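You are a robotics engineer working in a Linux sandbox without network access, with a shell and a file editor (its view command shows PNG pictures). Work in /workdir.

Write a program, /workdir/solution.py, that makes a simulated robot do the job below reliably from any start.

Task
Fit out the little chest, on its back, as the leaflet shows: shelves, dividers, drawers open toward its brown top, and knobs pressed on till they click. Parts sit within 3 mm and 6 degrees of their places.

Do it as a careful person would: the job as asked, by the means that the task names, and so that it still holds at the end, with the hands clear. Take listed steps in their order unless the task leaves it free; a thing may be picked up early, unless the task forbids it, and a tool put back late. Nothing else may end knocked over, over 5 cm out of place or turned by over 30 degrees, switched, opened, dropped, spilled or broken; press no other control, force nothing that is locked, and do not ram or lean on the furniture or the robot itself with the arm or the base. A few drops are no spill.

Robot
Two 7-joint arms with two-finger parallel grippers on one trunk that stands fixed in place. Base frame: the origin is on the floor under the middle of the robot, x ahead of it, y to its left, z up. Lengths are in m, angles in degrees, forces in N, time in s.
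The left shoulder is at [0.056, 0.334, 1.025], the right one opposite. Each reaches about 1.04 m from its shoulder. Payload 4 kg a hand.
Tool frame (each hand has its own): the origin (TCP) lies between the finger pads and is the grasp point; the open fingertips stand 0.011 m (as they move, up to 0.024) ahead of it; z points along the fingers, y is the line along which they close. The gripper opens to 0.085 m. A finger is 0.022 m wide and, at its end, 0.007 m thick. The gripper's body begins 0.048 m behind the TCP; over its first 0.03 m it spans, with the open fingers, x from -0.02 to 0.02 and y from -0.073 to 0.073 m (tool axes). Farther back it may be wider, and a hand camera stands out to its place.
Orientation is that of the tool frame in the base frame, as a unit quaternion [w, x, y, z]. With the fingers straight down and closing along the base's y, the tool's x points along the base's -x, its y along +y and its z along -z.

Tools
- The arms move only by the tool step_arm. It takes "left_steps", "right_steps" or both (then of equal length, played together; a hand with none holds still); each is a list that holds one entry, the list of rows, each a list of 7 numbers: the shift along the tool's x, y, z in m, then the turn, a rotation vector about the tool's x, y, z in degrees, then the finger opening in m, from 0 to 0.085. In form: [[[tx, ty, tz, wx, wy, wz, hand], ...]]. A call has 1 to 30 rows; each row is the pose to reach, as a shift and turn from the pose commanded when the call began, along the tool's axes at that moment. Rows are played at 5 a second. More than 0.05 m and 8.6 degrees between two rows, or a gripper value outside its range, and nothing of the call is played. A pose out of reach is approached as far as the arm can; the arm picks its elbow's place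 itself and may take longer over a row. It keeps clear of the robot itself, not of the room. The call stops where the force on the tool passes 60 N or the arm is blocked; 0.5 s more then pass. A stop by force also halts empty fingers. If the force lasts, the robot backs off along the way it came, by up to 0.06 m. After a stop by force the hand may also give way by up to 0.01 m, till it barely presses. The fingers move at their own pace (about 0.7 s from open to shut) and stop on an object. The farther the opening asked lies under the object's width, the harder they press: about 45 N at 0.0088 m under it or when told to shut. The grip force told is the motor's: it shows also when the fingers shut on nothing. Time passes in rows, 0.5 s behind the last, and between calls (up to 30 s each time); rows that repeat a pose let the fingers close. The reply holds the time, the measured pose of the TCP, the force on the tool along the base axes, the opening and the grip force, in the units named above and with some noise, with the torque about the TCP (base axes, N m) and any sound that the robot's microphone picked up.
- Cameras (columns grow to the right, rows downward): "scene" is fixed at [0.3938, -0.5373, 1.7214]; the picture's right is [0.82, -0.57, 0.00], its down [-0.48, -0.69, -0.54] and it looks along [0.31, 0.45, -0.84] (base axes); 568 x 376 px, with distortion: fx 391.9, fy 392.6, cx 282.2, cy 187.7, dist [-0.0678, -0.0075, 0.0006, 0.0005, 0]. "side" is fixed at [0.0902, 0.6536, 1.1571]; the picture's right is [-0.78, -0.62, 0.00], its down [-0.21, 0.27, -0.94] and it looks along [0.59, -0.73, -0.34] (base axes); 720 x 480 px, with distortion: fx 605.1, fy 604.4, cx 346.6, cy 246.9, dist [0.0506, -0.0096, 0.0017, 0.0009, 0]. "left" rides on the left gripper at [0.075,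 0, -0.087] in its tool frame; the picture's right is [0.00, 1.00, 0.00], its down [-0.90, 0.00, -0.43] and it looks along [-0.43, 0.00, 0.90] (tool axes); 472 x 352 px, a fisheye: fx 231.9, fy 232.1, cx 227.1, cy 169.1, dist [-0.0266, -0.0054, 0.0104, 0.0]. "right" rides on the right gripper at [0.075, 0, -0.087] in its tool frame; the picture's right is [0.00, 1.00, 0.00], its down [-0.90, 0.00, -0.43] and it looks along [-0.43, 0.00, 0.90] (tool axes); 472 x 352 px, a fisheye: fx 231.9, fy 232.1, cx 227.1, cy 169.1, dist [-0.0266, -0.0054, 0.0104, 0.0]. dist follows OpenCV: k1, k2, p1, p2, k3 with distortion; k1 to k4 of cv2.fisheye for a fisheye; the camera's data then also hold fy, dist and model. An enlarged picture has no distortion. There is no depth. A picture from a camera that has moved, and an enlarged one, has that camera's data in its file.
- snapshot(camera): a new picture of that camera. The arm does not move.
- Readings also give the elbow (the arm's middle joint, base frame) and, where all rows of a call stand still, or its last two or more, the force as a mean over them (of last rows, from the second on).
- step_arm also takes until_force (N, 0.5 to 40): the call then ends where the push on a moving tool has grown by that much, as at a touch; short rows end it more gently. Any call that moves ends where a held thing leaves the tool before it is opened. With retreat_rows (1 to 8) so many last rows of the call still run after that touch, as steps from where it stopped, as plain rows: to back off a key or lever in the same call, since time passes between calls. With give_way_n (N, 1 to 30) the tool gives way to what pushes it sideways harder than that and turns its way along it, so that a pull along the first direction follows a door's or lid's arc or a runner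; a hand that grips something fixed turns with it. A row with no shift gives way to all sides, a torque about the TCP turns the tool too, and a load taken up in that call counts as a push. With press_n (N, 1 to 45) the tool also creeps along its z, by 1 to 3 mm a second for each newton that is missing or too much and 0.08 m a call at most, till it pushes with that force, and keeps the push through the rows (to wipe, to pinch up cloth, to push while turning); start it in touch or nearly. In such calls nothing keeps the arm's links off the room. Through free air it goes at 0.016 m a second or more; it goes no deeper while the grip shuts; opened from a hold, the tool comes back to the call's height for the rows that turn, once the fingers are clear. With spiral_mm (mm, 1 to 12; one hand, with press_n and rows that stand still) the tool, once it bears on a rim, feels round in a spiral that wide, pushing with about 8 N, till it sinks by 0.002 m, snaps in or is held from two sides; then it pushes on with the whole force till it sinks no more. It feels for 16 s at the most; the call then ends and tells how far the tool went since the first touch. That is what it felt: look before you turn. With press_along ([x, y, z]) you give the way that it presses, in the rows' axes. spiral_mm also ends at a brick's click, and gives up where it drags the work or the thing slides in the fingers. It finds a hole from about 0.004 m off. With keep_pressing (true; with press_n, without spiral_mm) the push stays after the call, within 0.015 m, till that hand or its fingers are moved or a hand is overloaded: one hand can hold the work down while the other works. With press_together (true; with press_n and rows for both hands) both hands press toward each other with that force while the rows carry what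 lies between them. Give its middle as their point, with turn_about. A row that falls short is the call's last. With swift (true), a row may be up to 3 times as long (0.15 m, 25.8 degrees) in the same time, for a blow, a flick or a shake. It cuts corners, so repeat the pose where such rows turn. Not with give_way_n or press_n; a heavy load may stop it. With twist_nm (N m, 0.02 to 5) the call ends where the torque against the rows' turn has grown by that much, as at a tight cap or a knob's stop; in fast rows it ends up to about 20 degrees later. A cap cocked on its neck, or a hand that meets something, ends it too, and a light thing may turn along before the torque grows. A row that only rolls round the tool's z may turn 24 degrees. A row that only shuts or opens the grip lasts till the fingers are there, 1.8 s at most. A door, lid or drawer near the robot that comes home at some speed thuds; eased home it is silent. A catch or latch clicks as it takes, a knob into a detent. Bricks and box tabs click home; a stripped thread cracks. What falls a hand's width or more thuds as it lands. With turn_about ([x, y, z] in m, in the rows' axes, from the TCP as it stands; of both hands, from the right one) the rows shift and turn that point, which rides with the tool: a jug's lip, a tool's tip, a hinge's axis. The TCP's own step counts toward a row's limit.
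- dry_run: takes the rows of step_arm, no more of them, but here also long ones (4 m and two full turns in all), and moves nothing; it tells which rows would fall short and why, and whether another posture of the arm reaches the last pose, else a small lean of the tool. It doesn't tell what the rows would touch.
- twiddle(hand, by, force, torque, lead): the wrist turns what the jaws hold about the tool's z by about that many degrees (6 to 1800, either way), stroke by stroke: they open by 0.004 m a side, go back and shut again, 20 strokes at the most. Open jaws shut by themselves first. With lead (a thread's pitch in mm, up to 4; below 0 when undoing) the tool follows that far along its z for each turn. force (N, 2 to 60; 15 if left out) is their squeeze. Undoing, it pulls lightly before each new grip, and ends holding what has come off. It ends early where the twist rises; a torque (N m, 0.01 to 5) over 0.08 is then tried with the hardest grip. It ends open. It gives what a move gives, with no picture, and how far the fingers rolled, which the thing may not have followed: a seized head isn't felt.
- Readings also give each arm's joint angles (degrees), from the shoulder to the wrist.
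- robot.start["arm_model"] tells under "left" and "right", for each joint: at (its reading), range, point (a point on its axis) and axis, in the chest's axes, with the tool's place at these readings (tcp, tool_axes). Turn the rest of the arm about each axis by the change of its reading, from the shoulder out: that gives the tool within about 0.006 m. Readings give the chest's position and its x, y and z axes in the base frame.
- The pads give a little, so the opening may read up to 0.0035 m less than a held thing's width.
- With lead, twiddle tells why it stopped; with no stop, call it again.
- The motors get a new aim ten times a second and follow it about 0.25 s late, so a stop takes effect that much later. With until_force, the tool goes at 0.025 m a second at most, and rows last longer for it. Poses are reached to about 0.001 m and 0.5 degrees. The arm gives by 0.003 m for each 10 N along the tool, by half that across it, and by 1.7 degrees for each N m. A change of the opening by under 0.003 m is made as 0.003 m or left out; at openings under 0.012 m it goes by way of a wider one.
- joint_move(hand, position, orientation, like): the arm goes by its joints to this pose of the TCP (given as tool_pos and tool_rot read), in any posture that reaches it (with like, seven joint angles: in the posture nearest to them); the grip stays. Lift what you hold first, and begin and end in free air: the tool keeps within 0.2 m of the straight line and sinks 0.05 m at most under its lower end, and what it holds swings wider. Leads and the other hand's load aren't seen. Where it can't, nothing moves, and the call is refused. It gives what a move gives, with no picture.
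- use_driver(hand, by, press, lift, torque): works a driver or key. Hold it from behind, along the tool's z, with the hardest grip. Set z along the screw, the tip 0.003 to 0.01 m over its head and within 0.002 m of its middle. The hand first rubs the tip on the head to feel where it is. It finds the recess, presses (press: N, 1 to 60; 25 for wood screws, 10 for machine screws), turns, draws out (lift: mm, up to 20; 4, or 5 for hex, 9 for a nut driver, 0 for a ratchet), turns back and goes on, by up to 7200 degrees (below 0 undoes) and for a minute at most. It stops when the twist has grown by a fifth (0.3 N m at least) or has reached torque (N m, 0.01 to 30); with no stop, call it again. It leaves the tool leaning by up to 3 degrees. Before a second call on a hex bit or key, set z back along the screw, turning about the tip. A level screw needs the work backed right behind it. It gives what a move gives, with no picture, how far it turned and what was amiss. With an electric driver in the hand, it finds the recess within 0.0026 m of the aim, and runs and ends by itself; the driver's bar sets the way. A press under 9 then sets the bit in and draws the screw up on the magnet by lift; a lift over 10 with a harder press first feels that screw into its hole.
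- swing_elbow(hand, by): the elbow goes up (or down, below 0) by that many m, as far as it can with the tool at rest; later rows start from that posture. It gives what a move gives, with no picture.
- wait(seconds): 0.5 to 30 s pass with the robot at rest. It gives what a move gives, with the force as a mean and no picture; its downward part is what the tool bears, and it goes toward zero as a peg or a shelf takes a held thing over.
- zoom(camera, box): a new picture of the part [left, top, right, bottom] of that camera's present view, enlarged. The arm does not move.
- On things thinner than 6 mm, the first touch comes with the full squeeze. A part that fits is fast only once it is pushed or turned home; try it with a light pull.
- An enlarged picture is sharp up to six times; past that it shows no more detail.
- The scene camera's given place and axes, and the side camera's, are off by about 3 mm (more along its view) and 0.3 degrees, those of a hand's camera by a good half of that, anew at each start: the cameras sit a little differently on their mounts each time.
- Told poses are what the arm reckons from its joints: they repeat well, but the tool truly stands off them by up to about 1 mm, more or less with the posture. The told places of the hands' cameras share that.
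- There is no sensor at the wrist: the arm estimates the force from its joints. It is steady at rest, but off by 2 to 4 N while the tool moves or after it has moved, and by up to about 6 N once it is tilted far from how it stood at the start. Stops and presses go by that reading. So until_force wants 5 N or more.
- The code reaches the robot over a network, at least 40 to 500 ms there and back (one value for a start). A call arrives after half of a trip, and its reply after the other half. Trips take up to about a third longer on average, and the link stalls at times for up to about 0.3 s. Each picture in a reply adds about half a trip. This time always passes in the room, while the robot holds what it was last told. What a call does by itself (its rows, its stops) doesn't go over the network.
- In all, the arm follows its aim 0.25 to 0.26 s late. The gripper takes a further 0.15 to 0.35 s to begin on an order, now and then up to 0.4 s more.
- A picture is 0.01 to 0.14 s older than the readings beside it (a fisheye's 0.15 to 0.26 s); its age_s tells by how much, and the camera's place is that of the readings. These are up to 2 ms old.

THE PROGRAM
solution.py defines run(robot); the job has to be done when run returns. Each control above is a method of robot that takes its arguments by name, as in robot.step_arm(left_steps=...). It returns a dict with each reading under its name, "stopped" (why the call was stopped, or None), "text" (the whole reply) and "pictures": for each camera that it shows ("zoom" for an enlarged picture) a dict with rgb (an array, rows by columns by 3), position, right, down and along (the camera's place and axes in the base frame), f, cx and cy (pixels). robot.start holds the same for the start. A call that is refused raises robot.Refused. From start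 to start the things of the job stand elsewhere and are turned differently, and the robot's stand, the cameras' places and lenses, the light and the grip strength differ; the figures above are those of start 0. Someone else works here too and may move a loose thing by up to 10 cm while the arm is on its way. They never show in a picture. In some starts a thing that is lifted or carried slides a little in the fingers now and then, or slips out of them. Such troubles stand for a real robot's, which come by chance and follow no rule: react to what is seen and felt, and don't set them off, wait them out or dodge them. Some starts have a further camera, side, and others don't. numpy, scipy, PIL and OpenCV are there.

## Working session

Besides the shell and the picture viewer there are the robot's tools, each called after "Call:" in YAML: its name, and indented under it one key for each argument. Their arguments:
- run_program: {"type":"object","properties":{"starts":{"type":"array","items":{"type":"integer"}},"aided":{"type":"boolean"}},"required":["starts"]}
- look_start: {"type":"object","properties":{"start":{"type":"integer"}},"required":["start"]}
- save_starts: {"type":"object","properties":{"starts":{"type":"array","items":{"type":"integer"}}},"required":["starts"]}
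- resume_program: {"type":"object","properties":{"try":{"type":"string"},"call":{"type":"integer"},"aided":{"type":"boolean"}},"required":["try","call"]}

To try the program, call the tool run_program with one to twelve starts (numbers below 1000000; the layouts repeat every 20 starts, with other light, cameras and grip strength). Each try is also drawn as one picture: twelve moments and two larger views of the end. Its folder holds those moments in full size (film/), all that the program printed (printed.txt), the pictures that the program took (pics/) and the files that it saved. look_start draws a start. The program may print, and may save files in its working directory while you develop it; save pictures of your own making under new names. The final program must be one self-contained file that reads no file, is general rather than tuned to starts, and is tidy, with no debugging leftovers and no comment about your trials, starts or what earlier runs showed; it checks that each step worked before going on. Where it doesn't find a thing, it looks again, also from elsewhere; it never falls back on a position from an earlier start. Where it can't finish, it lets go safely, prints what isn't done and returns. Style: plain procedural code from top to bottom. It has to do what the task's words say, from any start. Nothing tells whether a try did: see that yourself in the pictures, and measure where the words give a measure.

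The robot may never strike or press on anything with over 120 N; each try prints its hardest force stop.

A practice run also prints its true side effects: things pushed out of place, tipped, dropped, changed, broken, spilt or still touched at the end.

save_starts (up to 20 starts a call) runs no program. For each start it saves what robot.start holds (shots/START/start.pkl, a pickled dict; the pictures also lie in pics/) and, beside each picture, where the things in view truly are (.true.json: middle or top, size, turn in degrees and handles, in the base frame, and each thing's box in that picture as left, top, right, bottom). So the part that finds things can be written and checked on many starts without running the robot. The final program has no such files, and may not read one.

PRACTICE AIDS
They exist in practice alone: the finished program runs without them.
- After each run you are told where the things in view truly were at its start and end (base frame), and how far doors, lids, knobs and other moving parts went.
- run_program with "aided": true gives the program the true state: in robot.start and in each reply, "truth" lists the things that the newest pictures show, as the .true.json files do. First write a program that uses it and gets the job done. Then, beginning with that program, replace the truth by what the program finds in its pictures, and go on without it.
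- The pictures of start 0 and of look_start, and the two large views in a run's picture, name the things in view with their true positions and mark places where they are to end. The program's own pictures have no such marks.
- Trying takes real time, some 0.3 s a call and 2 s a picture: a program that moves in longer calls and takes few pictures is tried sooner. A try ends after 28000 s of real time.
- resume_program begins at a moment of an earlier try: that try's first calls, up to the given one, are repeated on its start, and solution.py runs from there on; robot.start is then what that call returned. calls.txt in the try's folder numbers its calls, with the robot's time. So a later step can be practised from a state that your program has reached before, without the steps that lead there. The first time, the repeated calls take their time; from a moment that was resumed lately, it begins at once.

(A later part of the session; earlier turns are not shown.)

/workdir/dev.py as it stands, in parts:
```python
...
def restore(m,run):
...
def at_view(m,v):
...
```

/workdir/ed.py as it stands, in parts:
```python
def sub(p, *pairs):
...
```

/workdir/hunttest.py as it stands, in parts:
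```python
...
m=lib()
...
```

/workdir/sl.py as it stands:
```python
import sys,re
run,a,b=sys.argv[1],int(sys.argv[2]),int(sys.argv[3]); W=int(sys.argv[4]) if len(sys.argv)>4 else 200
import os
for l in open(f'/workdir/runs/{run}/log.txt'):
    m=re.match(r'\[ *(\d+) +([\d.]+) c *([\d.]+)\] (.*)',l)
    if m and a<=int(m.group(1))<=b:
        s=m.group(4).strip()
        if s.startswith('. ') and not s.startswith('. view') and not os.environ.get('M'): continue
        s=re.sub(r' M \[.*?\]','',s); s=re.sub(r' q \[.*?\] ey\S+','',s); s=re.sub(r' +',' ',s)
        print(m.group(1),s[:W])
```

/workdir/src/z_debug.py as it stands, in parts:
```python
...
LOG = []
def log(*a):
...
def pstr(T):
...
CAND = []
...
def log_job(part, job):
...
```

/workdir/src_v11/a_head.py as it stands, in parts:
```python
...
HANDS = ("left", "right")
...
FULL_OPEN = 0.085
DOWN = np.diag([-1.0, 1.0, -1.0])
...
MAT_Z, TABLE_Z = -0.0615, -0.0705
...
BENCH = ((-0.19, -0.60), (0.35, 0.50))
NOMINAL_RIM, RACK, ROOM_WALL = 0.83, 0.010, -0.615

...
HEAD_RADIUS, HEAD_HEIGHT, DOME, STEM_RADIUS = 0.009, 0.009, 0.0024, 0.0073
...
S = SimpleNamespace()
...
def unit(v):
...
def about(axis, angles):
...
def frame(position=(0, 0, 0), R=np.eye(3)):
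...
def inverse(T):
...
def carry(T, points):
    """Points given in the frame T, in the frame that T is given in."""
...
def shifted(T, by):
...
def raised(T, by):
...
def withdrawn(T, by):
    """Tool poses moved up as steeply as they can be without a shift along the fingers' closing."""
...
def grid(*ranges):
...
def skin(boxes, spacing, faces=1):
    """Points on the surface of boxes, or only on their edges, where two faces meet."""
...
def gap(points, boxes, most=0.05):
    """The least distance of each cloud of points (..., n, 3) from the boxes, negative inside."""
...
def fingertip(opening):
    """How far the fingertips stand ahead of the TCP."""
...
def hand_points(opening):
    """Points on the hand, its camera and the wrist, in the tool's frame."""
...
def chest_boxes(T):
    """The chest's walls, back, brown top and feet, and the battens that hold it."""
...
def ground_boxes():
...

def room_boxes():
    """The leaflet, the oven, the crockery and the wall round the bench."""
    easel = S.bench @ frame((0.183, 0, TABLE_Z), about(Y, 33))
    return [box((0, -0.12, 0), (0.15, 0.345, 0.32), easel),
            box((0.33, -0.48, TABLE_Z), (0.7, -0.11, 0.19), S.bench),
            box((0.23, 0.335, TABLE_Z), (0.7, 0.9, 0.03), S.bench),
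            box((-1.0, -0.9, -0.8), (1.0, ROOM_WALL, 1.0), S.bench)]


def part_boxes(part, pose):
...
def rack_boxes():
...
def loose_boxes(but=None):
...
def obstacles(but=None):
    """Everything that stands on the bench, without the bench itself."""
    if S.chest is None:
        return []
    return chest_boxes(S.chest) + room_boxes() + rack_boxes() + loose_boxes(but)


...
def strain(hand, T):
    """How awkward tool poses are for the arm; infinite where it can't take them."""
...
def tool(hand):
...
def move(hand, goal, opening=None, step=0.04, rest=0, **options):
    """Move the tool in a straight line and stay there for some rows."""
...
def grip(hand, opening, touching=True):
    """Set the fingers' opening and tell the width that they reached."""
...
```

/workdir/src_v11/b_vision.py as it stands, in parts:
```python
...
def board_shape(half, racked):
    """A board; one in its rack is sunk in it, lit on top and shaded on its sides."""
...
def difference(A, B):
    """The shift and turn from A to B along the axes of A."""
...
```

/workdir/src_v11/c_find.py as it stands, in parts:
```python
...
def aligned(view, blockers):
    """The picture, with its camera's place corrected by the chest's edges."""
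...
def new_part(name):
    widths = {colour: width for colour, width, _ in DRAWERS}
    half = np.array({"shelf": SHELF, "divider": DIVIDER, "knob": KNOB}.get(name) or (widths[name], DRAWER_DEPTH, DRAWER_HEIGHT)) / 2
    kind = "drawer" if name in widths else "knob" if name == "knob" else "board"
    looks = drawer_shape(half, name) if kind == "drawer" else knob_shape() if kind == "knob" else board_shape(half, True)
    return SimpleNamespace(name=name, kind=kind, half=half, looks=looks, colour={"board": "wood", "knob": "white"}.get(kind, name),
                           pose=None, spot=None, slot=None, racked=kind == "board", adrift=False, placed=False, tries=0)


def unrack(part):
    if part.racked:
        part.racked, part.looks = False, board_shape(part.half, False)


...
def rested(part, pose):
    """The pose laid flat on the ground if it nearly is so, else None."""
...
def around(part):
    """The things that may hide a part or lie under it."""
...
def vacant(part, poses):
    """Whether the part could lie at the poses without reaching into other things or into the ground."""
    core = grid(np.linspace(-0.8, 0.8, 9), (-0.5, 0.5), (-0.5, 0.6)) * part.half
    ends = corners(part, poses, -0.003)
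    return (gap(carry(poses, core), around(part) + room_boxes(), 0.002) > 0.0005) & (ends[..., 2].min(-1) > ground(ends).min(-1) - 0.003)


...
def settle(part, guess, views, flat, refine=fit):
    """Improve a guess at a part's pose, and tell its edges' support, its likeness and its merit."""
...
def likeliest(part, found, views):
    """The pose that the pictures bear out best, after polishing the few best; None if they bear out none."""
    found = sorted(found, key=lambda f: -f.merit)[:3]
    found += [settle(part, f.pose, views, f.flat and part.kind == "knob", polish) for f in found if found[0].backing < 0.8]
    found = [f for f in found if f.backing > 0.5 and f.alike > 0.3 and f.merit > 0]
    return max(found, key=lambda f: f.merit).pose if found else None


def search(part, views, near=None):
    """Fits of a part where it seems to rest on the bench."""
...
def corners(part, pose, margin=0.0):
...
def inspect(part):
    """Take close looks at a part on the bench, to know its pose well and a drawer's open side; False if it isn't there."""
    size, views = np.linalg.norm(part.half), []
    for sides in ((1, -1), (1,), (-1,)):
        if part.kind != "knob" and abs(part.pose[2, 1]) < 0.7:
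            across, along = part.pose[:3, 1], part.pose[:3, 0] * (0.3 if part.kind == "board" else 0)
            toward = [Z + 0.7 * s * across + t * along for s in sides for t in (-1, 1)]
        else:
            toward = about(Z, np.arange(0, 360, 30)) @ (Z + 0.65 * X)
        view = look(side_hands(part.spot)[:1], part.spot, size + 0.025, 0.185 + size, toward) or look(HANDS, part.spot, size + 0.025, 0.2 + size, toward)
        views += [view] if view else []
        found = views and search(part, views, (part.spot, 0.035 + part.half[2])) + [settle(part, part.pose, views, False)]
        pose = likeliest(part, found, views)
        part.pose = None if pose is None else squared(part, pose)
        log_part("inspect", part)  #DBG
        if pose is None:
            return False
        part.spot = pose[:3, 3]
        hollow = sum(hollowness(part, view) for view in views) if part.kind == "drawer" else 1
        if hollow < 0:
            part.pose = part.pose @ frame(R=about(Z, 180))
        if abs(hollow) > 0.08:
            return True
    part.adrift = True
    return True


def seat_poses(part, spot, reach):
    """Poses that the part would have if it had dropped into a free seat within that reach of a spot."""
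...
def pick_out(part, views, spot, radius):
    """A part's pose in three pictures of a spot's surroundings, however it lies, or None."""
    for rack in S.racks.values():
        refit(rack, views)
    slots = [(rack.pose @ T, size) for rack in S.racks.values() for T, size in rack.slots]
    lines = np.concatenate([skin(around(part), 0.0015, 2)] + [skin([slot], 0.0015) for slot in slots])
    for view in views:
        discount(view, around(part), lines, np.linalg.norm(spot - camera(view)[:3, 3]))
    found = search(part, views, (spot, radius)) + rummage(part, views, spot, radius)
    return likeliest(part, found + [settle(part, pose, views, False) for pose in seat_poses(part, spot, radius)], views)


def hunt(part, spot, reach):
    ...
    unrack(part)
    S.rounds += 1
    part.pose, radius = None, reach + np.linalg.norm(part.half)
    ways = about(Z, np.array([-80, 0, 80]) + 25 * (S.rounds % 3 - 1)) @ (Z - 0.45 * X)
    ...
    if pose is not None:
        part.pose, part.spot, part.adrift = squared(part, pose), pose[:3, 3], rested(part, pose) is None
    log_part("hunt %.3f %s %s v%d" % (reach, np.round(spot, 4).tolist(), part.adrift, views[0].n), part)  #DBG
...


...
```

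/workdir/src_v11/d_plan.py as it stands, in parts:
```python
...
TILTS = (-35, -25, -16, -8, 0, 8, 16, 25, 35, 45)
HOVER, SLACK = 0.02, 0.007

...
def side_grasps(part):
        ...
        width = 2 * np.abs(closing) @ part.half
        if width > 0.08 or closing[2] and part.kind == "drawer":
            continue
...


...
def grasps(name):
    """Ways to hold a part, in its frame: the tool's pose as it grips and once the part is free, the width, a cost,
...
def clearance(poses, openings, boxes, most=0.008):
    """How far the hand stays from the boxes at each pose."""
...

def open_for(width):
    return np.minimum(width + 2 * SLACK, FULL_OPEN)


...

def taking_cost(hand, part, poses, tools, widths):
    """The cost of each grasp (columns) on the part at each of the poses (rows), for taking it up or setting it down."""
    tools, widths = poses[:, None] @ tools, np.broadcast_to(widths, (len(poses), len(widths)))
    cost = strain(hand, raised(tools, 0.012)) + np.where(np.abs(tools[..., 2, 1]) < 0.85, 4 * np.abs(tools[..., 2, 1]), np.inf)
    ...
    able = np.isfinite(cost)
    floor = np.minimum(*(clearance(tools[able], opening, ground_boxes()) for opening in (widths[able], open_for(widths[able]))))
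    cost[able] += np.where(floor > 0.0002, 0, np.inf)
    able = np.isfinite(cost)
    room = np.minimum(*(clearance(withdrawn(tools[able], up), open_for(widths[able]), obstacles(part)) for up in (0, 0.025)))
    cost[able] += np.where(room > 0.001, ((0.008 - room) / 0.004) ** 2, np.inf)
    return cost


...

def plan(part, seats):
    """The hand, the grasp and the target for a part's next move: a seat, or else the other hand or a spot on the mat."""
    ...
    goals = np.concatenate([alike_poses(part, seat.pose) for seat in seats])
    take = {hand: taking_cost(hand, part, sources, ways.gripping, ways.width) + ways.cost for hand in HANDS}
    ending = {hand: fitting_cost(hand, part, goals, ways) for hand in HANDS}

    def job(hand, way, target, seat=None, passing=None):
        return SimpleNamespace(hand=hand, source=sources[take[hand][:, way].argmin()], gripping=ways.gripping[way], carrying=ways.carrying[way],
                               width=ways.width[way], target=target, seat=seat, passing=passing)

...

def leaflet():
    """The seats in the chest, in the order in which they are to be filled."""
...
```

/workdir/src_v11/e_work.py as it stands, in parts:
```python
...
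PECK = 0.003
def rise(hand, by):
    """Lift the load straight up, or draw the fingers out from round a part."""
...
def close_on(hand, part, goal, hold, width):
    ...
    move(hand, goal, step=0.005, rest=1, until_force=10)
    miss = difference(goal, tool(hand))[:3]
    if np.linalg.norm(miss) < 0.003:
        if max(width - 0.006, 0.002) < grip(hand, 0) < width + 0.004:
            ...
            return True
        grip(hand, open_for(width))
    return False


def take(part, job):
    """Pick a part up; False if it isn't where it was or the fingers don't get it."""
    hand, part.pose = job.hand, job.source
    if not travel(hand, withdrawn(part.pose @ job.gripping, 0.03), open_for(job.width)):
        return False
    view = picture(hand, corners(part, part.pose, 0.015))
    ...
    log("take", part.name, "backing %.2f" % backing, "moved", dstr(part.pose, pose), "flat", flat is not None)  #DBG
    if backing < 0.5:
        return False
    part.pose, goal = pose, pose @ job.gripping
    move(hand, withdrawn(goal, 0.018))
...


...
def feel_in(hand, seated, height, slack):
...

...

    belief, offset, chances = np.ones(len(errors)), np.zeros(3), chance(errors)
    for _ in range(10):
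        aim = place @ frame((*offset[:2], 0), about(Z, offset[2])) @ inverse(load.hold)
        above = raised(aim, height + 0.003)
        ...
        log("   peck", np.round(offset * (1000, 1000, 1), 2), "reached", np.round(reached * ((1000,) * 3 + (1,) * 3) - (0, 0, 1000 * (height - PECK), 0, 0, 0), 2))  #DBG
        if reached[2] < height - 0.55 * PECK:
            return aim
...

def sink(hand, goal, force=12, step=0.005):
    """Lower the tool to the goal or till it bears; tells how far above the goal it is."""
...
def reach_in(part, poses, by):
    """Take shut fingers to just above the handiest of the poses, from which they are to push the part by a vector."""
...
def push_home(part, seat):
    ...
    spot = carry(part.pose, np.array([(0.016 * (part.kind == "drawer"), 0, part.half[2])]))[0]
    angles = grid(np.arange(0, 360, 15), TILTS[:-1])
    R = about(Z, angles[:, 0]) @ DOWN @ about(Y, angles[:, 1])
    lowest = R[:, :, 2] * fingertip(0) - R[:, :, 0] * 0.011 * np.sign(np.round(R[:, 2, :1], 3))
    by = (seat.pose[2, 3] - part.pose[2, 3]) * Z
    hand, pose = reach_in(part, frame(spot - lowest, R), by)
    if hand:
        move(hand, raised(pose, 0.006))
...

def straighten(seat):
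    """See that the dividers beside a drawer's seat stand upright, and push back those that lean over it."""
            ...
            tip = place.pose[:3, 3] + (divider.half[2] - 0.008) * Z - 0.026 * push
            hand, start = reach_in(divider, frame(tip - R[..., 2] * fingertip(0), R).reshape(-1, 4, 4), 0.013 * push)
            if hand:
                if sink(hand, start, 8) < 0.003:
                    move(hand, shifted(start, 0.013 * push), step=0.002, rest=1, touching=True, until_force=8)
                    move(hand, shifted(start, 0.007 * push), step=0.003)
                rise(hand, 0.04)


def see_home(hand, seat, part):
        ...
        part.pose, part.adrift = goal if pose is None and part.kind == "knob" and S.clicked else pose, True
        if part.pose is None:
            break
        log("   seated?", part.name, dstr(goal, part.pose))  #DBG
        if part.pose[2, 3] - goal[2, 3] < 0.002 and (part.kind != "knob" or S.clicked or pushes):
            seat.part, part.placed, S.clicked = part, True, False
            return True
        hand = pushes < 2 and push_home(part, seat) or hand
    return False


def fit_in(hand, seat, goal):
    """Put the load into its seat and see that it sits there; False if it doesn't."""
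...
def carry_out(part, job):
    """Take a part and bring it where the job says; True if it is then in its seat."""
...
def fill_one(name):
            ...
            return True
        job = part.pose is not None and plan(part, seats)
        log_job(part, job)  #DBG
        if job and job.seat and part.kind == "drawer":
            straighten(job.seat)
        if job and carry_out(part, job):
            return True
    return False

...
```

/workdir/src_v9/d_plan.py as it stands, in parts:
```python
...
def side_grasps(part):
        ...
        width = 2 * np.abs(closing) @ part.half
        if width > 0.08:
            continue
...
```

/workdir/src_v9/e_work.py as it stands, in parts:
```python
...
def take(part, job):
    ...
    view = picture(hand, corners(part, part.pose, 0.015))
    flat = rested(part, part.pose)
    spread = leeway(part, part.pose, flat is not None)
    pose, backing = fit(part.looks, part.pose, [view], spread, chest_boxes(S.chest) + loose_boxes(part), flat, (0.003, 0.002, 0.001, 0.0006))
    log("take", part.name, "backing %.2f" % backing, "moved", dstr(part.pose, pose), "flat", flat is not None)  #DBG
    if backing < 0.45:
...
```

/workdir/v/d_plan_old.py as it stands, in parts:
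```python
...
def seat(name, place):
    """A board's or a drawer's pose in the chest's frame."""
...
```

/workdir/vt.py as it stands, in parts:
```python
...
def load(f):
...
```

View /workdir/v/a.png

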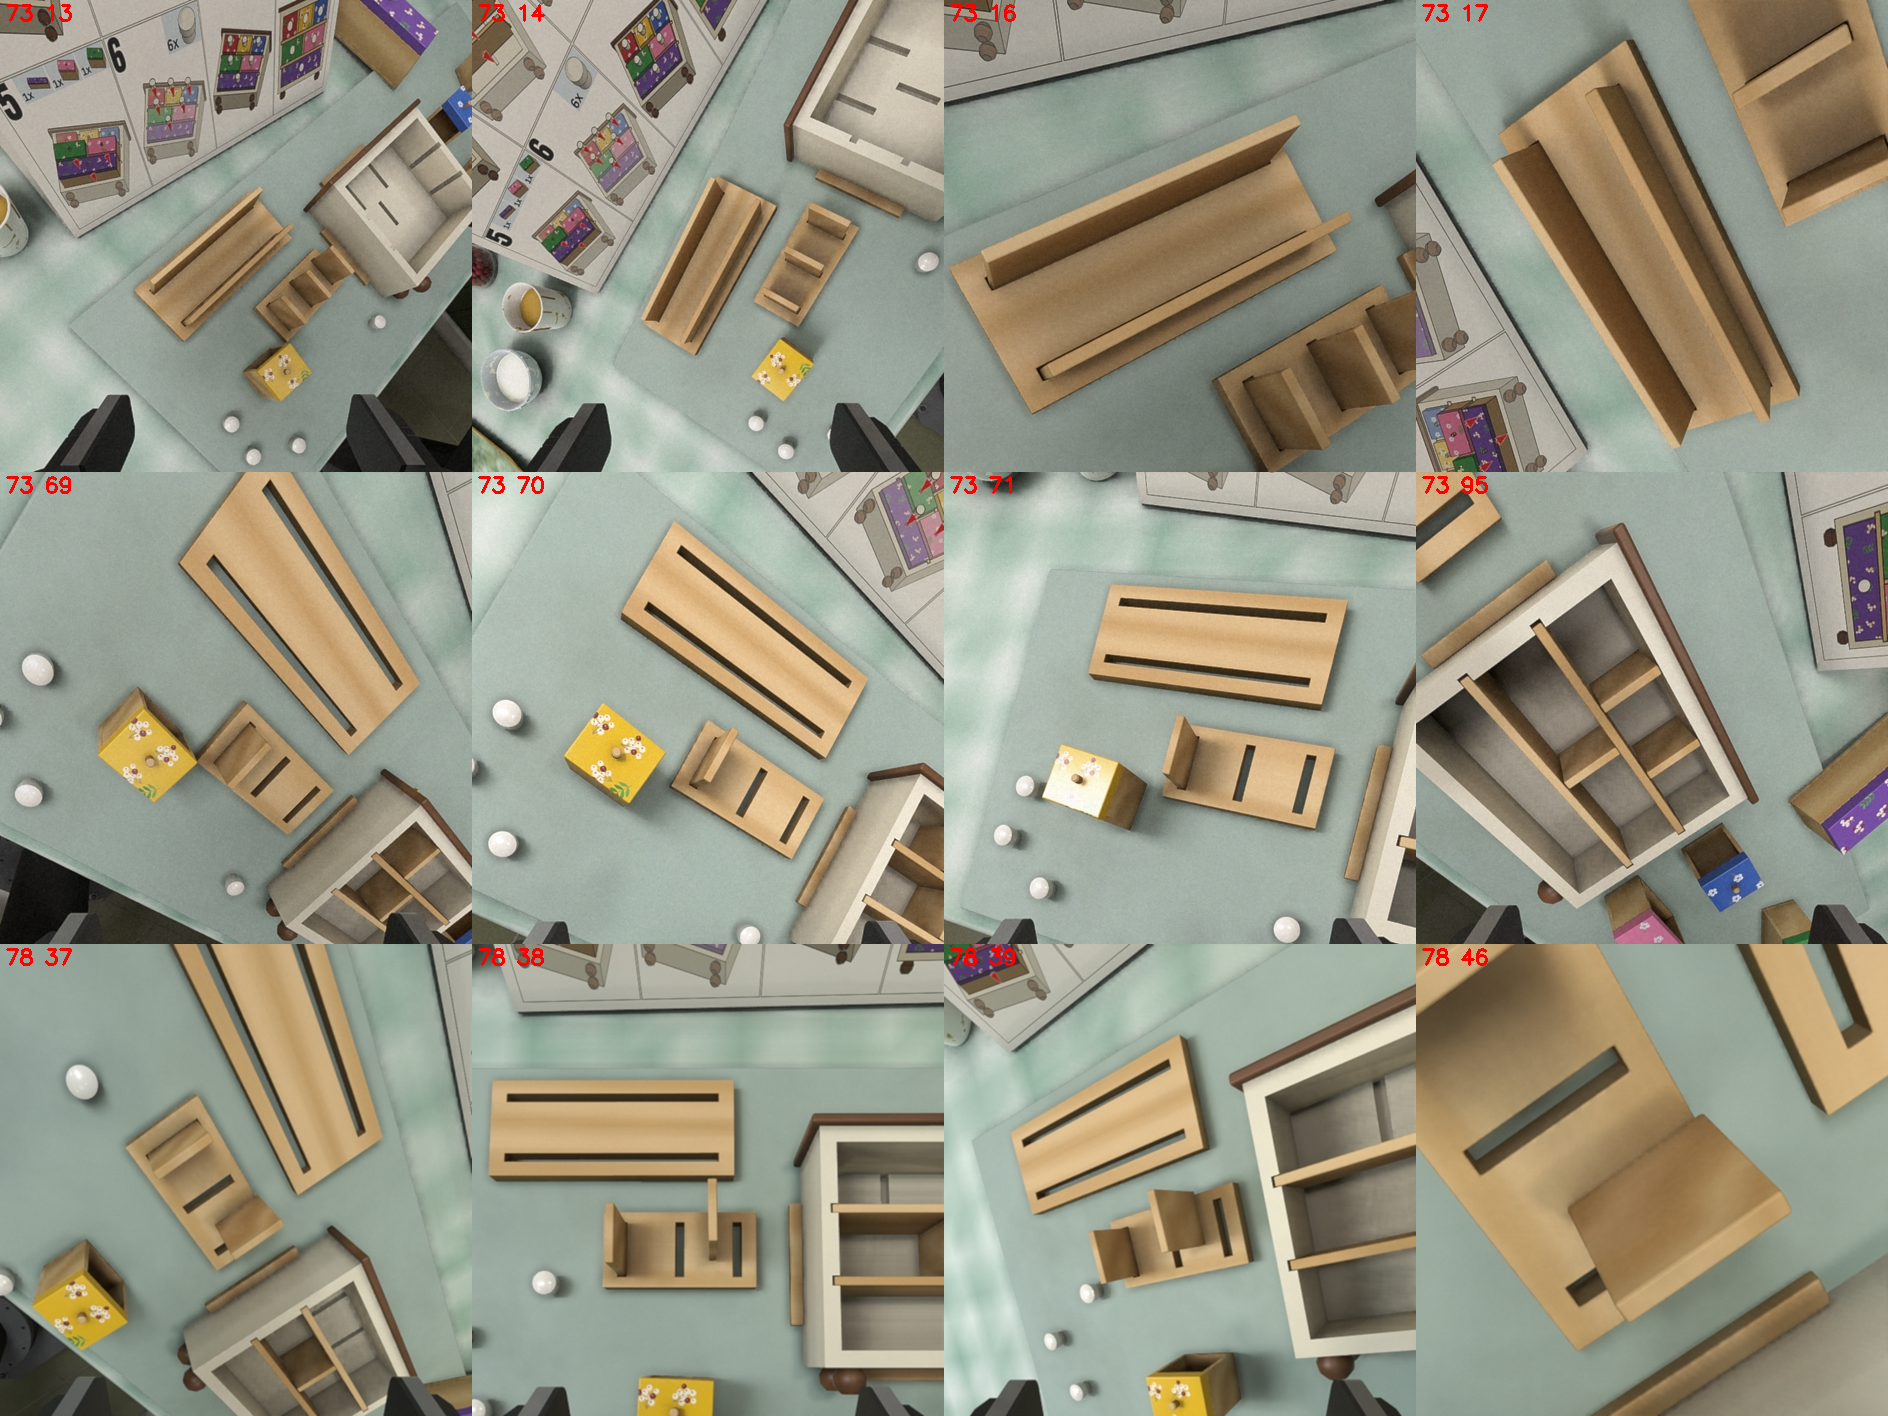

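```bash
cd /workdir && cat > truescore.py <<'EOF'
from hunttest import *
def prep(run,first,name,spot):
    V=restore(m,run); S=m.S; m.LOG[:]=[open(os.devnull,'w')]
    at_view(m,V[first]); C=[p for p in S.parts if p.name==name and not p.placed]
    part=min(C,key=lambda p: 0 if p.pose is None else np.linalg.norm(p.pose[:3,3]-spot)); m.unrack(part); part.pose=None
    return part,[m.aligned(v,m.loose_boxes()) for v in V[first:first+3]]
if __name__=='__main__':
  for run,firsts,name,p,yaw,rk in (('012_start73',(13,16,19,22),'shelf',(.6625,.1434,.7983),90,1),('012_start73',(69,72,75),'divider',(.589,.1314,.7962),170,1),('012_start73',(95,98,101,104),'divider',(.6287,-.1293,.8023),0,0),('012_start78',(37,40,43,46),'divider',(.7018,.1639,.808),0.7,0)):
    for first in firsts:
        true=m.frame(p,m.about(m.Z,yaw)); part,views=prep(run,first,name,true[:3,3]); out=''
        if rk or 1:
            part.racked=True; part.looks=m.board_shape(part.half,True); m.CAND.clear()
            pose=m.likeliest(part,m.search(part,views,(true[:3,3],.1)),views)
            out='racked '+m.pstr(pose)+str([(round(float(b),2),round(float(a),2)) for _,q,b,a in m.CAND if q is pose]); m.unrack(part)
        m.CAND.clear(); m.pick_out(part,views,true[:3,3],.03)
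        f=m.settle(part,true,views,False)
        print(run[-2:],first,'true %.2f/%.2f m%.2f'%(f.backing,f.alike,f.merit),out,flush=True)
EOF
python3 truescore.py 2>&1 | grep -v -i warn
```

```text
73 13 true 0.45/0.08 m0.49 racked [662.6 143.3 793.4] [-4.5  0.  90. ][(0.85, 1.08)]
73 16 true 0.45/0.21 m0.53 racked [662.3 143.7 793.2] [-4.8  0.  89.9][(0.82, 1.3)]
73 19 true 0.88/0.26 m0.00 racked [663.6 144.5 792.1] [-6.2 -0.1 90. ][(0.87, 1.15)]
73 22 true 0.49/0.18 m0.56 racked [662.7 143.6 791.6] [-4.9  0.1 89.9][(0.84, 1.3)]
73 69 true 0.44/0.18 m0.51 racked [589.4 134.4 796. ] [ -0.   -0.1 179.6][(0.81, 0.93)]
73 72 true 0.56/0.18 m0.63 racked [589.4 134.5 796.1] [  0.1   0.  180. ][(0.83, 0.79)]
73 75 true 0.44/0.20 m0.52 racked [589.5 134.3 796. ] [-0.1 -0.  -0.6][(0.81, 0.94)]
73 95 true 0.86/0.30 m0.98 racked [ 629.2 -130.2  802.4] [-2.6  0.2 -0.1][(0.84, 0.9)]
73 98 true 0.83/0.25 m0.93 racked [ 627.6 -129.5  802.2] [   1.2    0.1 -179.7][(0.77, 0.83)]
73 101 true 0.84/0.37 m0.99 racked [ 628.5 -129.4  802. ] [   0.9    0.3 -179.9][(0.81, 0.89)]
73 104 true 0.83/0.47 m1.01 racked [ 628.5 -130.4  802.3] [  3.1   0.  179.8][(0.82, 1.11)]
78 37 true 0.81/0.51 m1.02 racked [701.5 163.2 807.9] [-1.6  0.1  0.8][(0.75, 0.92)]
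78 40 true 0.74/0.30 m0.86 racked [701.6 163.3 807.1] [-1.4  0.5  1.7][(0.73, 0.74)]
78 43 true 0.74/0.50 m0.93 racked [701.8 163.7 807.8] [-0.7 -0.1  0.8][(0.74, 0.95)]
78 46 true 0.80/0.59 m1.04 racked [702.1 165.7 807.9] [  -3.6    0.7 -179.4][(0.66, 0.97)]
```

```bash
cd /workdir && M=1 python3 sl.py 012_start76 562 592 175 | grep -v "view\|chest"; echo; M=1 python3 sl.py 012_start78 536 548 175 | grep -v "view\|chest"
```

```text
562 . l n5 [ 0.453 -0.127 0.975] err [-0.1 0.8 0.8] 0.4 F [2.0, 1.8, 0.6] w17.9
563 . l n0 [ 0.535 -0.086 0.974] err [0.3 0.3 0.3] 0.3 F [1.9, 1.7, -0.6] w17.9 {'joint': 1}
564 . l n3 [ 0.535 -0.086 0.9 ] err [ 0.2 0. -0.4] 0.1 F [-0.2, 1.3, 0.5] w17.9
566 hold knob backing 0.73 (-0.19 0.69 0.05 | 0.19 12.01 -0.01)
566 host purple backing 0.85 [0.4 0.7 0.5]
567 . l n1 [ 0.535 -0.086 0.915] err [-0. 0.2 -0.2] 0.1 F [-0.1, 0.0, -2.1] w17.9
568 . l n0 [ 0.534 -0.09 0.915] err [-0.4 0.2 0. ] 0.2 F [-0.1, 0.2, 0.6] w17.9 {'joint': 1}
569 . l n2 [ 0.535 -0.09 0.904] err [0.1 0.3 0.3] 0.2 F [-0.3, 0.4, 0.9] w17.9
571 hold knob backing 0.72 (-0.34 0.36 0.14 | 0.02 -0.34 0.00)
571 host purple backing 0.84 [ 0. -0.1 0.9]
572 . l n8 [ 0.535 -0.091 0.882] err [ 0.2 -0.3 1.1] 0.2 F [0.3, 1.1, 1.9] w17.9 T
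572 peck [0. 0. 0.] reached [-0.3 -0.34 1.12 -0.21 0.1 -0.03]
573 . l n10 [ 0.533 -0.096 0.876] err [-1.3 -5.4 8.1] 1.0 F [0.8, -4.1, 9.8] w17.9 T {'until_force': 16}
574 . l n5 [ 0.533 -0.096 0.874] err [-1. -5.2 11.8] 1.2 F [-1.6, -3.1, 14.4] w17.9 T {'until_force': 26}
575 . l n5 [ 0.533 -0.095 0.874] err [-1. -5.1 16.6] 1.6 F [-2.3, -2.0, 20.7] w17.9 T {'until_force': 36}
577 hold knob backing 0.74 (1.80 -0.21 2.76 | -0.01 -43.06 0.11)
577 host purple backing 0.88 [ 0.3 -0.3 1.1]
579 . l n5 [ 0.534 -0.093 0.882] err [-0.7 -2.3 -1.1] 0.4 F [1.2, -3.5, -2.9] w17.9
581 . l n2 [ 0.535 -0.09 0.928] err [0.9 2.5 1.2] 0.3 F [0.4, 0.6, -1.6] w17.9
582 . l n0 [ 0.538 -0.079 0.927] err [ 0.3 0.8 -0.2] 0.1 F [-0.2, 1.0, 0.1] w17.9 {'joint': 1}
583 . l n2 [ 0.538 -0.08 0.888] err [ 0.2 0.4 -0.3] 0.2 F [0.8, 1.1, 0.8] w17.9
585 hold knob backing 0.74 (-2.02 -0.15 0.02 | 0.14 22.05 -0.05)
585 host purple backing 0.53 [0.7 1.2 0.2]
586 . l n3 [ 0.538 -0.08 0.894] err [0.3 0.2 0.7] 0.1 F [1.0, 1.8, -0.4] w17.9
587 . l n0 [0.48 0.095 0.891] err [0.2 0.3 0.1] 0.2 F [1.9, -0.7, -0.2] w17.9 {'joint': 1}
588 . l n3 [0.479 0.096 0.831] err [-0.4 0.7 -0.1] 0.2 F [0.6, 0.8, 2.9] w17.9
589 hold knob backing 0.71 (1.47 -0.03 2.99 | 0.06 -10.55 0.00)
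590 . l n1 [0.479 0.096 0.831] err [-0.1 0.5 0.2] 0.1 F [0.5, 0.6, 2.7] w17.9
591 . l n15 [0.48 0.096 0.795] err [ 0.6 0.6 16.5] 0.1 F [-0.7, 0.7, 1.8] w17.9 T {'until_force': 8} ["stopped in row 12 (left hand): the force on the tool changed by as much as w
592 . l n6 [0.48 0.095 0.795] err [ 0.8 0.3 16.4] 0.3 F [-0.8, -0.3, 0.0] w17.9 T {'until_force': 14} ["stopped in row 4 (left hand): the force on the tool changed by as much as w

536 . l n1 [0.51 0.309 1.01 ] err [ 0.1 -0.2 -0.1] 0.4 F [-0.7, -1.2, 0.6] w85.2
537 . r n3 [ 0.795 -0.37 0.904] err [-0.2 -0.4 -0.2] 0.1 F [-1.3, 0.1, -0.5] w17.5
538 . r n0 [ 0.632 -0.004 0.903] err [-0.4 0. -1. ] 0.1 F [0.0, -0.5, -1.3] w17.5 {'joint': 1}
539 . r n2 [ 0.632 -0.004 0.898] err [-0.2 -0.1 -0. ] 0.1 F [-1.3, 0.7, -0.6] w17.5
541 hold knob backing 0.67 (0.14 -0.69 -0.91 | 0.00 0.49 0.00)
541 host purple backing 0.72 [-0.4 1.8 0.7]
542 . r n8 [ 0.632 -0.001 0.878] err [-0.1 0.2 1.2] 0.1 F [-1.4, 0.9, 4.8] w17.5 T
542 peck [0. 0. 0.] reached [-0.23 -0.04 1.25 -0.01 0.02 -0.06]
543 . r n10 [0.632 0.001 0.87 ] err [0. 3.1 6.6] 0.4 F [-3.0, 1.6, 11.8] w17.5 T {'until_force': 16}
544 . r n5 [0.632 0.001 0.87 ] err [ 0. 3. 11.] 0.6 F [-5.8, 1.2, 15.3] w17.5 T {'until_force': 26}
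545 . r n5 [0.632 0.002 0.867] err [ 0.2 3.2 13.8] 0.7 F [-5.9, -0.3, 18.7] w17.5 T {'until_force': 36}
547 hold knob backing 0.71 (0.84 -0.40 6.33 | -0.04 -38.18 -0.02)
547 host purple backing 0.83 [-0.2 1.7 1.6]
548 . r n5 [ 0.632 -0.002 0.878] err [-0.2 -0.2 -0.7] 0.2 F [-1.9, 0.1, -1.5] w17.5
```

```bash
cd /workdir && cat > pecks.py <<'EOF'
import re,glob,sys,numpy as np
R={}
for f in sorted(glob.glob('runs/01[1-9]_*/log.txt')):
    L=open(f).read().split('\n'); name=None; stage=0
    for i,l in enumerate(L):
        x=re.search(r'JOB (\w+)',l)
        if x: name=x.group(1); stage=0
        if 'inside' in l: stage=1
        x=re.search(r'peck .* reached \[(.*)\]',l)
        if x:
            z=float(x.group(1).split()[2]); k={'knob':'knob','shelf':'shelf','divider':'divider%d'%stage}.get(name,'drawer')
            nxt=L[i+2] if i+2<len(L) else ''
            last='peck' not in nxt
            ok=last and (k!='knob' or any('snap' in q for q in L[i-1:i+3]))
            R.setdefault((k,'in' if ok else 'bad' if last else 'miss'),[]).append(z)
for k in sorted(R):
    v=np.sort(R[k]); print(k,len(v),np.round(np.percentile(v,[0,25,50,75]),2),v[-8:] if k[1]=='in' else v[:12])
EOF
python3 pecks.py
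```

```text
('divider0', 'in') 61 [-0.74 -0.22 -0.06  0.08] [0.2  0.23 0.25 0.25 0.3  0.34 0.4  0.46]
('divider1', 'in') 61 [-0.76 -0.29 -0.1   0.09] [0.25 0.26 0.28 0.33 0.35 0.36 0.66 0.84]
('divider1', 'miss') 4 [1.85 1.85 1.96 2.08] [1.85 1.85 2.08 2.09]
('drawer', 'in') 114 [-0.81 -0.31 -0.05  0.21] [0.7  0.77 0.77 0.78 0.93 1.19 1.25 4.15]
('drawer', 'miss') 9 [1.76 2.26 2.26 2.46] [1.76 2.16 2.26 2.26 2.26 2.46 2.46 3.75 4.16]
('knob', 'bad') 3 [1.12 1.18 1.25 1.25] [1.12 1.25 1.26]
('knob', 'in') 104 [-0.93 -0.3  -0.11  0.17] [0.97 1.02 1.05 1.05 1.08 1.13 1.22 1.22]
('knob', 'miss') 30 [1.42 1.84 3.77 4.43] [1.42 1.42 1.46 1.52 1.57 1.57 1.57 1.67 2.35 2.37 2.67 3.46]
('shelf', 'in') 41 [-0.68 -0.27 -0.09  0.06] [0.16 0.17 0.23 0.26 0.26 0.27 0.43 0.55]
```

```bash
cd /workdir && cat > pecks2.py <<'EOF'
import re,glob,sys,numpy as np
for f in sorted(glob.glob('runs/01[1-9]_*/log.txt')):
    L=open(f).read().split('\n'); name=None; seq=[]
    for i,l in enumerate(L):
        x=re.search(r'JOB (\w+) (\w+).* tilt (\S+)',l)
        if x: name=x.group(1); seq=[]; tilt=x.group(2)[0]+x.group(3)
        x=re.search(r'peck \[(.*)\] reached \[(.*)\]',l)
        if x and name=='knob':
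            r=list(map(float,x.group(2).split())); F=re.search(r'F \[(.*?)\]',L[i-1]).group(1).split(', ')
            seq.append('(%.1f %.1f z%.1f F%s)'%(r[0],r[1],r[2],F[2]))
            if 'peck' not in L[i+2] and (len(seq)>1 or r[2]>0.7):
                e=re.search(r'err \[(.*?)\] \S+ F \[(.*?)\]',L[i+1]); print(f[9:16],tilt,*seq,'->',' '.join(e.group(1).split()),'snap' if 'snap' in L[i+1]+L[i-1] else 'NO')
EOF
python3 pecks2.py
```

```text
start40 l16,16 (-0.4 -0.3 z2.4 F2.4) (0.6 -0.2 z-0.1 F0.0) -> 1. -0.2 9.3 snap
start41 r0,0 (-0.1 0.3 z5.1 F5.4) (-0.3 -0.8 z5.0 F5.3) (0.3 0.4 z5.0 F5.2) (0.4 -0.2 z5.0 F5.2) (-1.9 0.2 z0.5 F-1.1) -> 0.5 0.6 9.6 snap
start42 r0,0 (-0.2 -0.2 z4.4 F6.1) (-0.1 -0.1 z4.4 F4.3) (0.7 0.4 z4.5 F6.2) (-1.1 0.9 z0.1 F1.6) -> 0.7 0.2 10.5 snap
start44 l0,0 (-0.5 -0.2 z3.5 F0.1) (0.2 0.1 z4.4 F4.4) (0.1 0.0 z4.4 F3.7) (0.8 -1.3 z4.5 F5.2) (-0.9 0.9 z4.5 F4.6) (1.2 0.9 z4.5 F4.4) (-1.6 -1.2 z0.1 F-0.7) -> 0.9 -0.5 10.6 snap
start44 l16,16 (-1.0 -0.1 z2.7 F2.5) (0.3 -0.6 z3.9 F2.0) (-0.3 0.7 z3.6 F2.1) (0.9 0.1 z4.0 F1.1) (-1.1 -1.3 z3.6 F2.2) (-0.4 1.7 z3.8 F1.5) (1.4 -0.9 z3.8 F2.4) (-1.5 0.3 z-0.3 F-2.2) -> 1. -0.1 9.7 snap
start50 l0,0 (-0.2 0.1 z1.1 F1.3) -> 0.5 -1. 7. snap
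start52 r8,8 (-0.3 -0.1 z1.0 F2.5) -> 0.2 0.7 8. snap
start52 l0,0 (-0.3 0.2 z1.1 F1.6) -> 0.2 -0.2 8. snap
start54 r8,8 (-0.2 -0.3 z0.9 F0.0) -> 0.1 0.2 8. snap
start55 l8,8 (0.1 -0.0 z1.1 F1.4) -> 0.9 -0.4 7.2 snap
start57 l8,8 (-0.3 -0.1 z1.0 F4.5) -> 0.2 0.5 7.9 snap
start65 r0,0 (-0.4 0.2 z1.5 F3.6) (0.2 -0.4 z1.2 F0.4) -> 0.7 -0.1 7.5 snap
start66 l0,0 (-0.1 0.5 z1.2 F2.3) -> 0.7 -0.2 7.5 snap
start66 l1,0 (-0.3 0.1 z1.5 F3.7) (0.6 -0.3 z0.3 F0.1) -> 0.5 -0.2 8.1 snap
start68 r0,0 (-0.7 -0.3 z1.7 F2.7) (0.8 -0.1 z0.2 F1.5) -> -0. -0.8 7.3 snap
start69 r0,0 (-0.2 0.3 z1.4 F2.6) (-0.2 -0.1 z1.4 F1.5) (0.6 -0.4 z0.8 F0.8) -> 0.8 -0. 7.5 snap
start76 r0,0 (-0.1 -0.2 z1.6 F2.5) (0.1 0.0 z1.6 F2.1) (-0.4 -0.6 z1.6 F3.0) (1.4 0.1 z2.4 F4.1) (-0.5 0.6 z-0.3 F1.9) -> 0.5 0.3 8.1 snap
start76 l55,35 (-0.3 -0.3 z1.1 F1.9) -> -1.3 -5.4 8.1 NO
start78 r8,8 (-0.2 -0.0 z1.2 F4.8) -> 0. 3.1 6.6 NO
start78 r8,8 (-0.2 -0.0 z1.2 F4.8) (-0.4 0.2 z1.3 F3.6) -> 0.1 0.3 13.7 NO
start78 l16,16 (-0.5 0.2 z1.1 F3.0) -> 0.8 -0.6 5.9 snap
```

```bash
cd /workdir && cat ed.py && cat > e1.py <<'EOF'
from ed import *
sub('src/a_head.py',
('''def room_boxes():
    """The leaflet, the oven, the crockery and the wall round the bench."""
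    easel = S.bench @ frame((0.183, 0, TABLE_Z), about(Y, 33))
''','''def room_boxes(part=None):
    """The leaflet, the oven, the crockery and the wall round the bench. A knob may roll right up to the leaflet's foot."""
    foot = EASEL[0]
    if part and part.kind == "knob":
        foot = EASEL[1] if part.pose is None else np.clip((inverse(S.bench) @ part.pose)[0, 3] + HEAD_RADIUS + 0.002, *EASEL)
    easel = S.bench @ frame((foot, 0, TABLE_Z), about(Y, 33))
'''),
('NOMINAL_RIM, RACK, ROOM_WALL = 0.83, 0.010, -0.615','NOMINAL_RIM, RACK, ROOM_WALL, EASEL = 0.83, 0.010, -0.615, (0.183, 0.26)'),
('chest_boxes(S.chest) + room_boxes() + rack_boxes() + loose_boxes(but)','chest_boxes(S.chest) + room_boxes(but) + rack_boxes() + loose_boxes(but)'),
)
sub('src/c_find.py',
('adrift=False, placed=False, tries=0)','adrift=False, placed=False, tries=0, misses=0)'),
('''def unrack(part):
    if part.racked:
        part.racked, part.looks = False, board_shape(part.half, False)
''','''def set_racked(part, racked):
    if part.kind == "board":
        part.racked, part.looks = racked, board_shape(part.half, racked)
'''),
('around(part) + room_boxes(), 0.002)','around(part) + room_boxes(part), 0.002)'),
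('f.backing > 0.5 and f.alike > 0.3 and f.merit > 0','f.backing > 0.5 and f.backing + f.alike > 0.85 and f.merit > 0'),
('''        found = views and search(part, views, (part.spot, 0.035 + part.half[2])) + [settle(part, part.pose, views, False)]
''','''        flat = rested(part, part.pose)
        found = views and search(part, views, (part.spot, 0.035 + part.half[2])) + [
            settle(part, part.pose if flat is None else flat, views, flat is not None)]
'''),
('''    lines = np.concatenate([skin(around(part), 0.0015, 2)]''','''    hints = seat_poses(part, spot, radius)
    if part.kind == "board":
        set_racked(part, True)
        upright = likeliest(part, search(part, views, (spot, radius)), views)
        if upright is not None and gap(raised(upright, RACK / 2 - part.half[2])[None, :3, 3], slots) < 0.002:
            return upright
        set_racked(part, False)
        hints += [] if upright is None else [upright]
    lines = np.concatenate([skin(around(part), 0.0015, 2)]'''),
('for pose in seat_poses(part, spot, radius)], views)','for pose in hints], views)'),
('''    unrack(part)
    S.rounds += 1
''','''    S.rounds += 1
'''),
('pose[:3, 3], rested(part, pose) is None','pose[:3, 3], not part.racked and rested(part, pose) is None'),
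)
sub('src/d_plan.py',
('HOVER, SLACK = 0.02, 0.007','HOVER, SLACK, TIGHT = 0.02, 0.007, 0.003'),
('if width > 0.08 or closing[2] and part.kind == "drawer":','if width > 0.08:'),
('''def open_for(width):
    return np.minimum(width + 2 * SLACK, FULL_OPEN)''','''def open_for(width, slack=SLACK):
    return np.minimum(width + 2 * slack, FULL_OPEN)'''),
('''def taking_cost(hand, part, poses, tools, widths):
    """The cost of each grasp (columns) on the part at each of the poses (rows), for taking it up or setting it down."""
''','''def taking_cost(hand, part, poses, tools, widths, slack=SLACK):
    """The cost of each grasp (columns) on the part at each of the poses (rows), for taking it up or setting it down.
    With less than the usual slack, the fingers may graze things."""
    graze = (SLACK - slack) / 3
'''),
('''for opening in (widths[able], open_for(widths[able]))))
    cost[able] += np.where(floor > 0.0002, 0, np.inf)''','''for opening in (widths[able], open_for(widths[able], slack))))
    cost[able] += np.where(floor > 0.0002 - graze, 0, np.inf)'''),
('''open_for(widths[able]), obstacles(part)) for up in (0, 0.025)))
    cost[able] += np.where(room > 0.001,''','''open_for(widths[able], slack), obstacles(part)) for up in (0, 0.025)))
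    cost[able] += np.where(room > 0.001 - graze,'''),
('def plan(part, seats):','def plan(part, seats, slack):'),
('''    take = {hand: taking_cost(hand, part, sources, ways.gripping, ways.width) + ways.cost for hand in HANDS}
''','''    doubt = np.random.default_rng(part.misses).uniform(0, 3 * max(part.misses - 1, 0), len(ways.cost))
    take = {hand: taking_cost(hand, part, sources, ways.gripping, ways.width, slack) + ways.cost + doubt for hand in HANDS}
'''),
('width=ways.width[way], target=target, seat=seat, passing=passing)','width=ways.width[way], slack=slack, target=target, seat=seat, passing=passing)'),
('''def leaflet():''','''def pointing():
    """Poses of the shut fingers, turned and tilted in various ways, with their lowest point at the origin."""
    angles = grid(np.arange(0, 360, 15), TILTS[:-1])
    R = about(Z, angles[:, 0]) @ DOWN @ about(Y, angles[:, 1])
    return frame(R[:, :, 0] * 0.011 * np.sign(np.round(R[:, 2, :1], 3)) - R[:, :, 2] * fingertip(0), R)


def plan_shove(part):
    """Poses of the shut fingers beside a part, and the shift by which they can push it to a freer and nearer spot; or None twice."""
    ways, solid = grasps(part.name), part_boxes(part, part.pose)
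    shifts = np.multiply.outer((0.02, 0.045), about(Z, np.arange(0, 360, 30)) @ X).reshape(-1, 3)
    shifts = shifts[vacant(part, shifted(part.pose, shifts / 2)) & vacant(part, shifted(part.pose, shifts))]
    goals = shifted(part.pose, shifts)
    handy = np.min([taking_cost(hand, part, goals, ways.gripping, ways.width).min(1) for hand in HANDS], 0)
    home = carry(S.bench, np.array([(-0.06, -0.25, 0), (-0.06, 0.25, 0)]))
    far = np.linalg.norm(goals[:, None, :3, 3] - home, axis=-1).min(1)
    middle = np.r_[part.pose[:2, 3], min(part.pose[2, 3], corners(part, part.pose)[:, 2].min() + 0.012)]
    for shift in shifts[np.argsort(np.minimum(handy, 15) + 60 * far)]:
        poses = shifted(pointing()[:, None], middle - np.outer(np.arange(0.006, 0.12, 0.003), unit(shift)))
        poses = poses[np.arange(len(poses)), (gap(carry(poses, hand_points(0)), solid) > 0.004).argmax(1)]
        room = np.minimum(*(clearance(T, np.zeros(len(T)), obstacles(part) + ground_boxes()) for T in (poses, shifted(poses, shift))))
        able = (room > 0.001) & np.isfinite(np.minimum(*(strain(hand, raised(poses, 0.02)) for hand in HANDS)))
        if able.any():
            return poses[able], shift
    return None, None


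def leaflet():'''),
)
sub('src/e_work.py',
('''    miss = difference(goal, tool(hand))[:3]
''','''    miss, opening = difference(goal, tool(hand))[:3], S.opening[hand]
'''),
('        grip(hand, open_for(width))\n    return False','        grip(hand, opening)\n    return False'),
('withdrawn(part.pose @ job.gripping, 0.03), open_for(job.width)):','withdrawn(part.pose @ job.gripping, 0.03), open_for(job.width, job.slack)):'),
('''    hand, part.pose = job.hand, job.source
''','''    hand, part.pose = job.hand, job.source
    part.misses += 1
'''),
('''    if backing < 0.5:
        return False
    part.pose, goal''','''    if backing < max(0.56 - 0.06 * part.misses, 0.3):
        return False
    part.pose, goal'''),
('''    unrack(part)
''','''    set_racked(part, False)
    part.misses = 0
'''),
('''    for _ in range(10):
        aim = place''','''    for taps in range(10):
        aim = place'''),
('if reached[2] < height - 0.55 * PECK:','if reached[2] - height + PECK < (0.0007 + 0.0001 * taps if load.part.kind == "knob" else 0.00135):'),
('''    angles = grid(np.arange(0, 360, 15), TILTS[:-1])
    R = about(Z, angles[:, 0]) @ DOWN @ about(Y, angles[:, 1])
    lowest = R[:, :, 2] * fingertip(0) - R[:, :, 0] * 0.011 * np.sign(np.round(R[:, 2, :1], 3))
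    by = (seat.pose[2, 3] - part.pose[2, 3]) * Z
    hand, pose = reach_in(part, frame(spot - lowest, R), by)
''','''    by = (seat.pose[2, 3] - part.pose[2, 3]) * Z
    hand, pose = reach_in(part, shifted(pointing(), spot), by)
'''),
('''def straighten(seat):''','''def push_along(part, poses, by, step):
    """Lower shut fingers to one of the poses and push the part sideways with them."""
    hand, start = reach_in(part, poses, by)
    if hand:
        if sink(hand, start, 8) < 0.003:
            move(hand, shifted(start, by), step=step, rest=1, touching=True, until_force=8)
            move(hand, shifted(S.aim[hand], -0.006 * unit(by)), step=0.003)
        rise(hand, 0.04)


def shove(part):
    """Push a part that no grasp can get at to a better spot."""
    poses, shift = plan_shove(part)
    log("SHOVE", part.name, shift)  #DBG
    if shift is not None:
        push_along(part, poses, shift + 0.005 * unit(shift), 0.005)
        part.spot = part.spot + shift / 2


def straighten(seat):'''),
('''            hand, start = reach_in(divider, frame(tip - R[..., 2] * fingertip(0), R).reshape(-1, 4, 4), 0.013 * push)
            if hand:
                if sink(hand, start, 8) < 0.003:
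                    move(hand, shifted(start, 0.013 * push), step=0.002, rest=1, touching=True, until_force=8)
                    move(hand, shifted(start, 0.007 * push), step=0.003)
                rise(hand, 0.04)
''','''            push_along(divider, frame(tip - R[..., 2] * fingertip(0), R).reshape(-1, 4, 4), 0.013 * push, 0.002)
'''),
('''        job = part.pose is not None and plan(part, seats)
        log_job(part, job)  #DBG
        if job and job.seat and part.kind == "drawer":
            straighten(job.seat)
        if job and carry_out(part, job):
            return True
''','''        if part.pose is None:
            continue
        job = plan(part, seats, SLACK) or plan(part, seats, TIGHT)
        log_job(part, job)  #DBG
        if job and job.seat and part.kind == "drawer":
            straighten(job.seat)
        if not job:
            shove(part)
        elif carry_out(part, job):
            return True
'''),
)
EOF
python3 e1.py && sed -i 's/m\.unrack(part)/m.set_racked(part,False)/g' hunttest.py truescore.py && ./build.sh
```

```text
def sub(p, *pairs):
    p='/workdir/src/'+p if '/' not in p else p
    s=open(p).read()
    for a,b in pairs:
        assert s.count(a)==1,(p,a,s.count(a))
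        s=s.replace(a,b)
    open(p,'w').write(s)
def redef(p, name, text):
    """replace a top-level def"""
    import re
    p='/workdir/src/'+p; s=open(p).read()
    i=s.index('\ndef %s('%name)+1
    m=re.search(r'\n\n\n(?=\S)',s[i:]); j=i+m.start()+1 if m else len(s)
    text=text.strip('\n')
    s=s[:i]+(text+'\n'+s[j:] if text else s[j+2:])
    open(p,'w').write(s)
2132 solution.py
```

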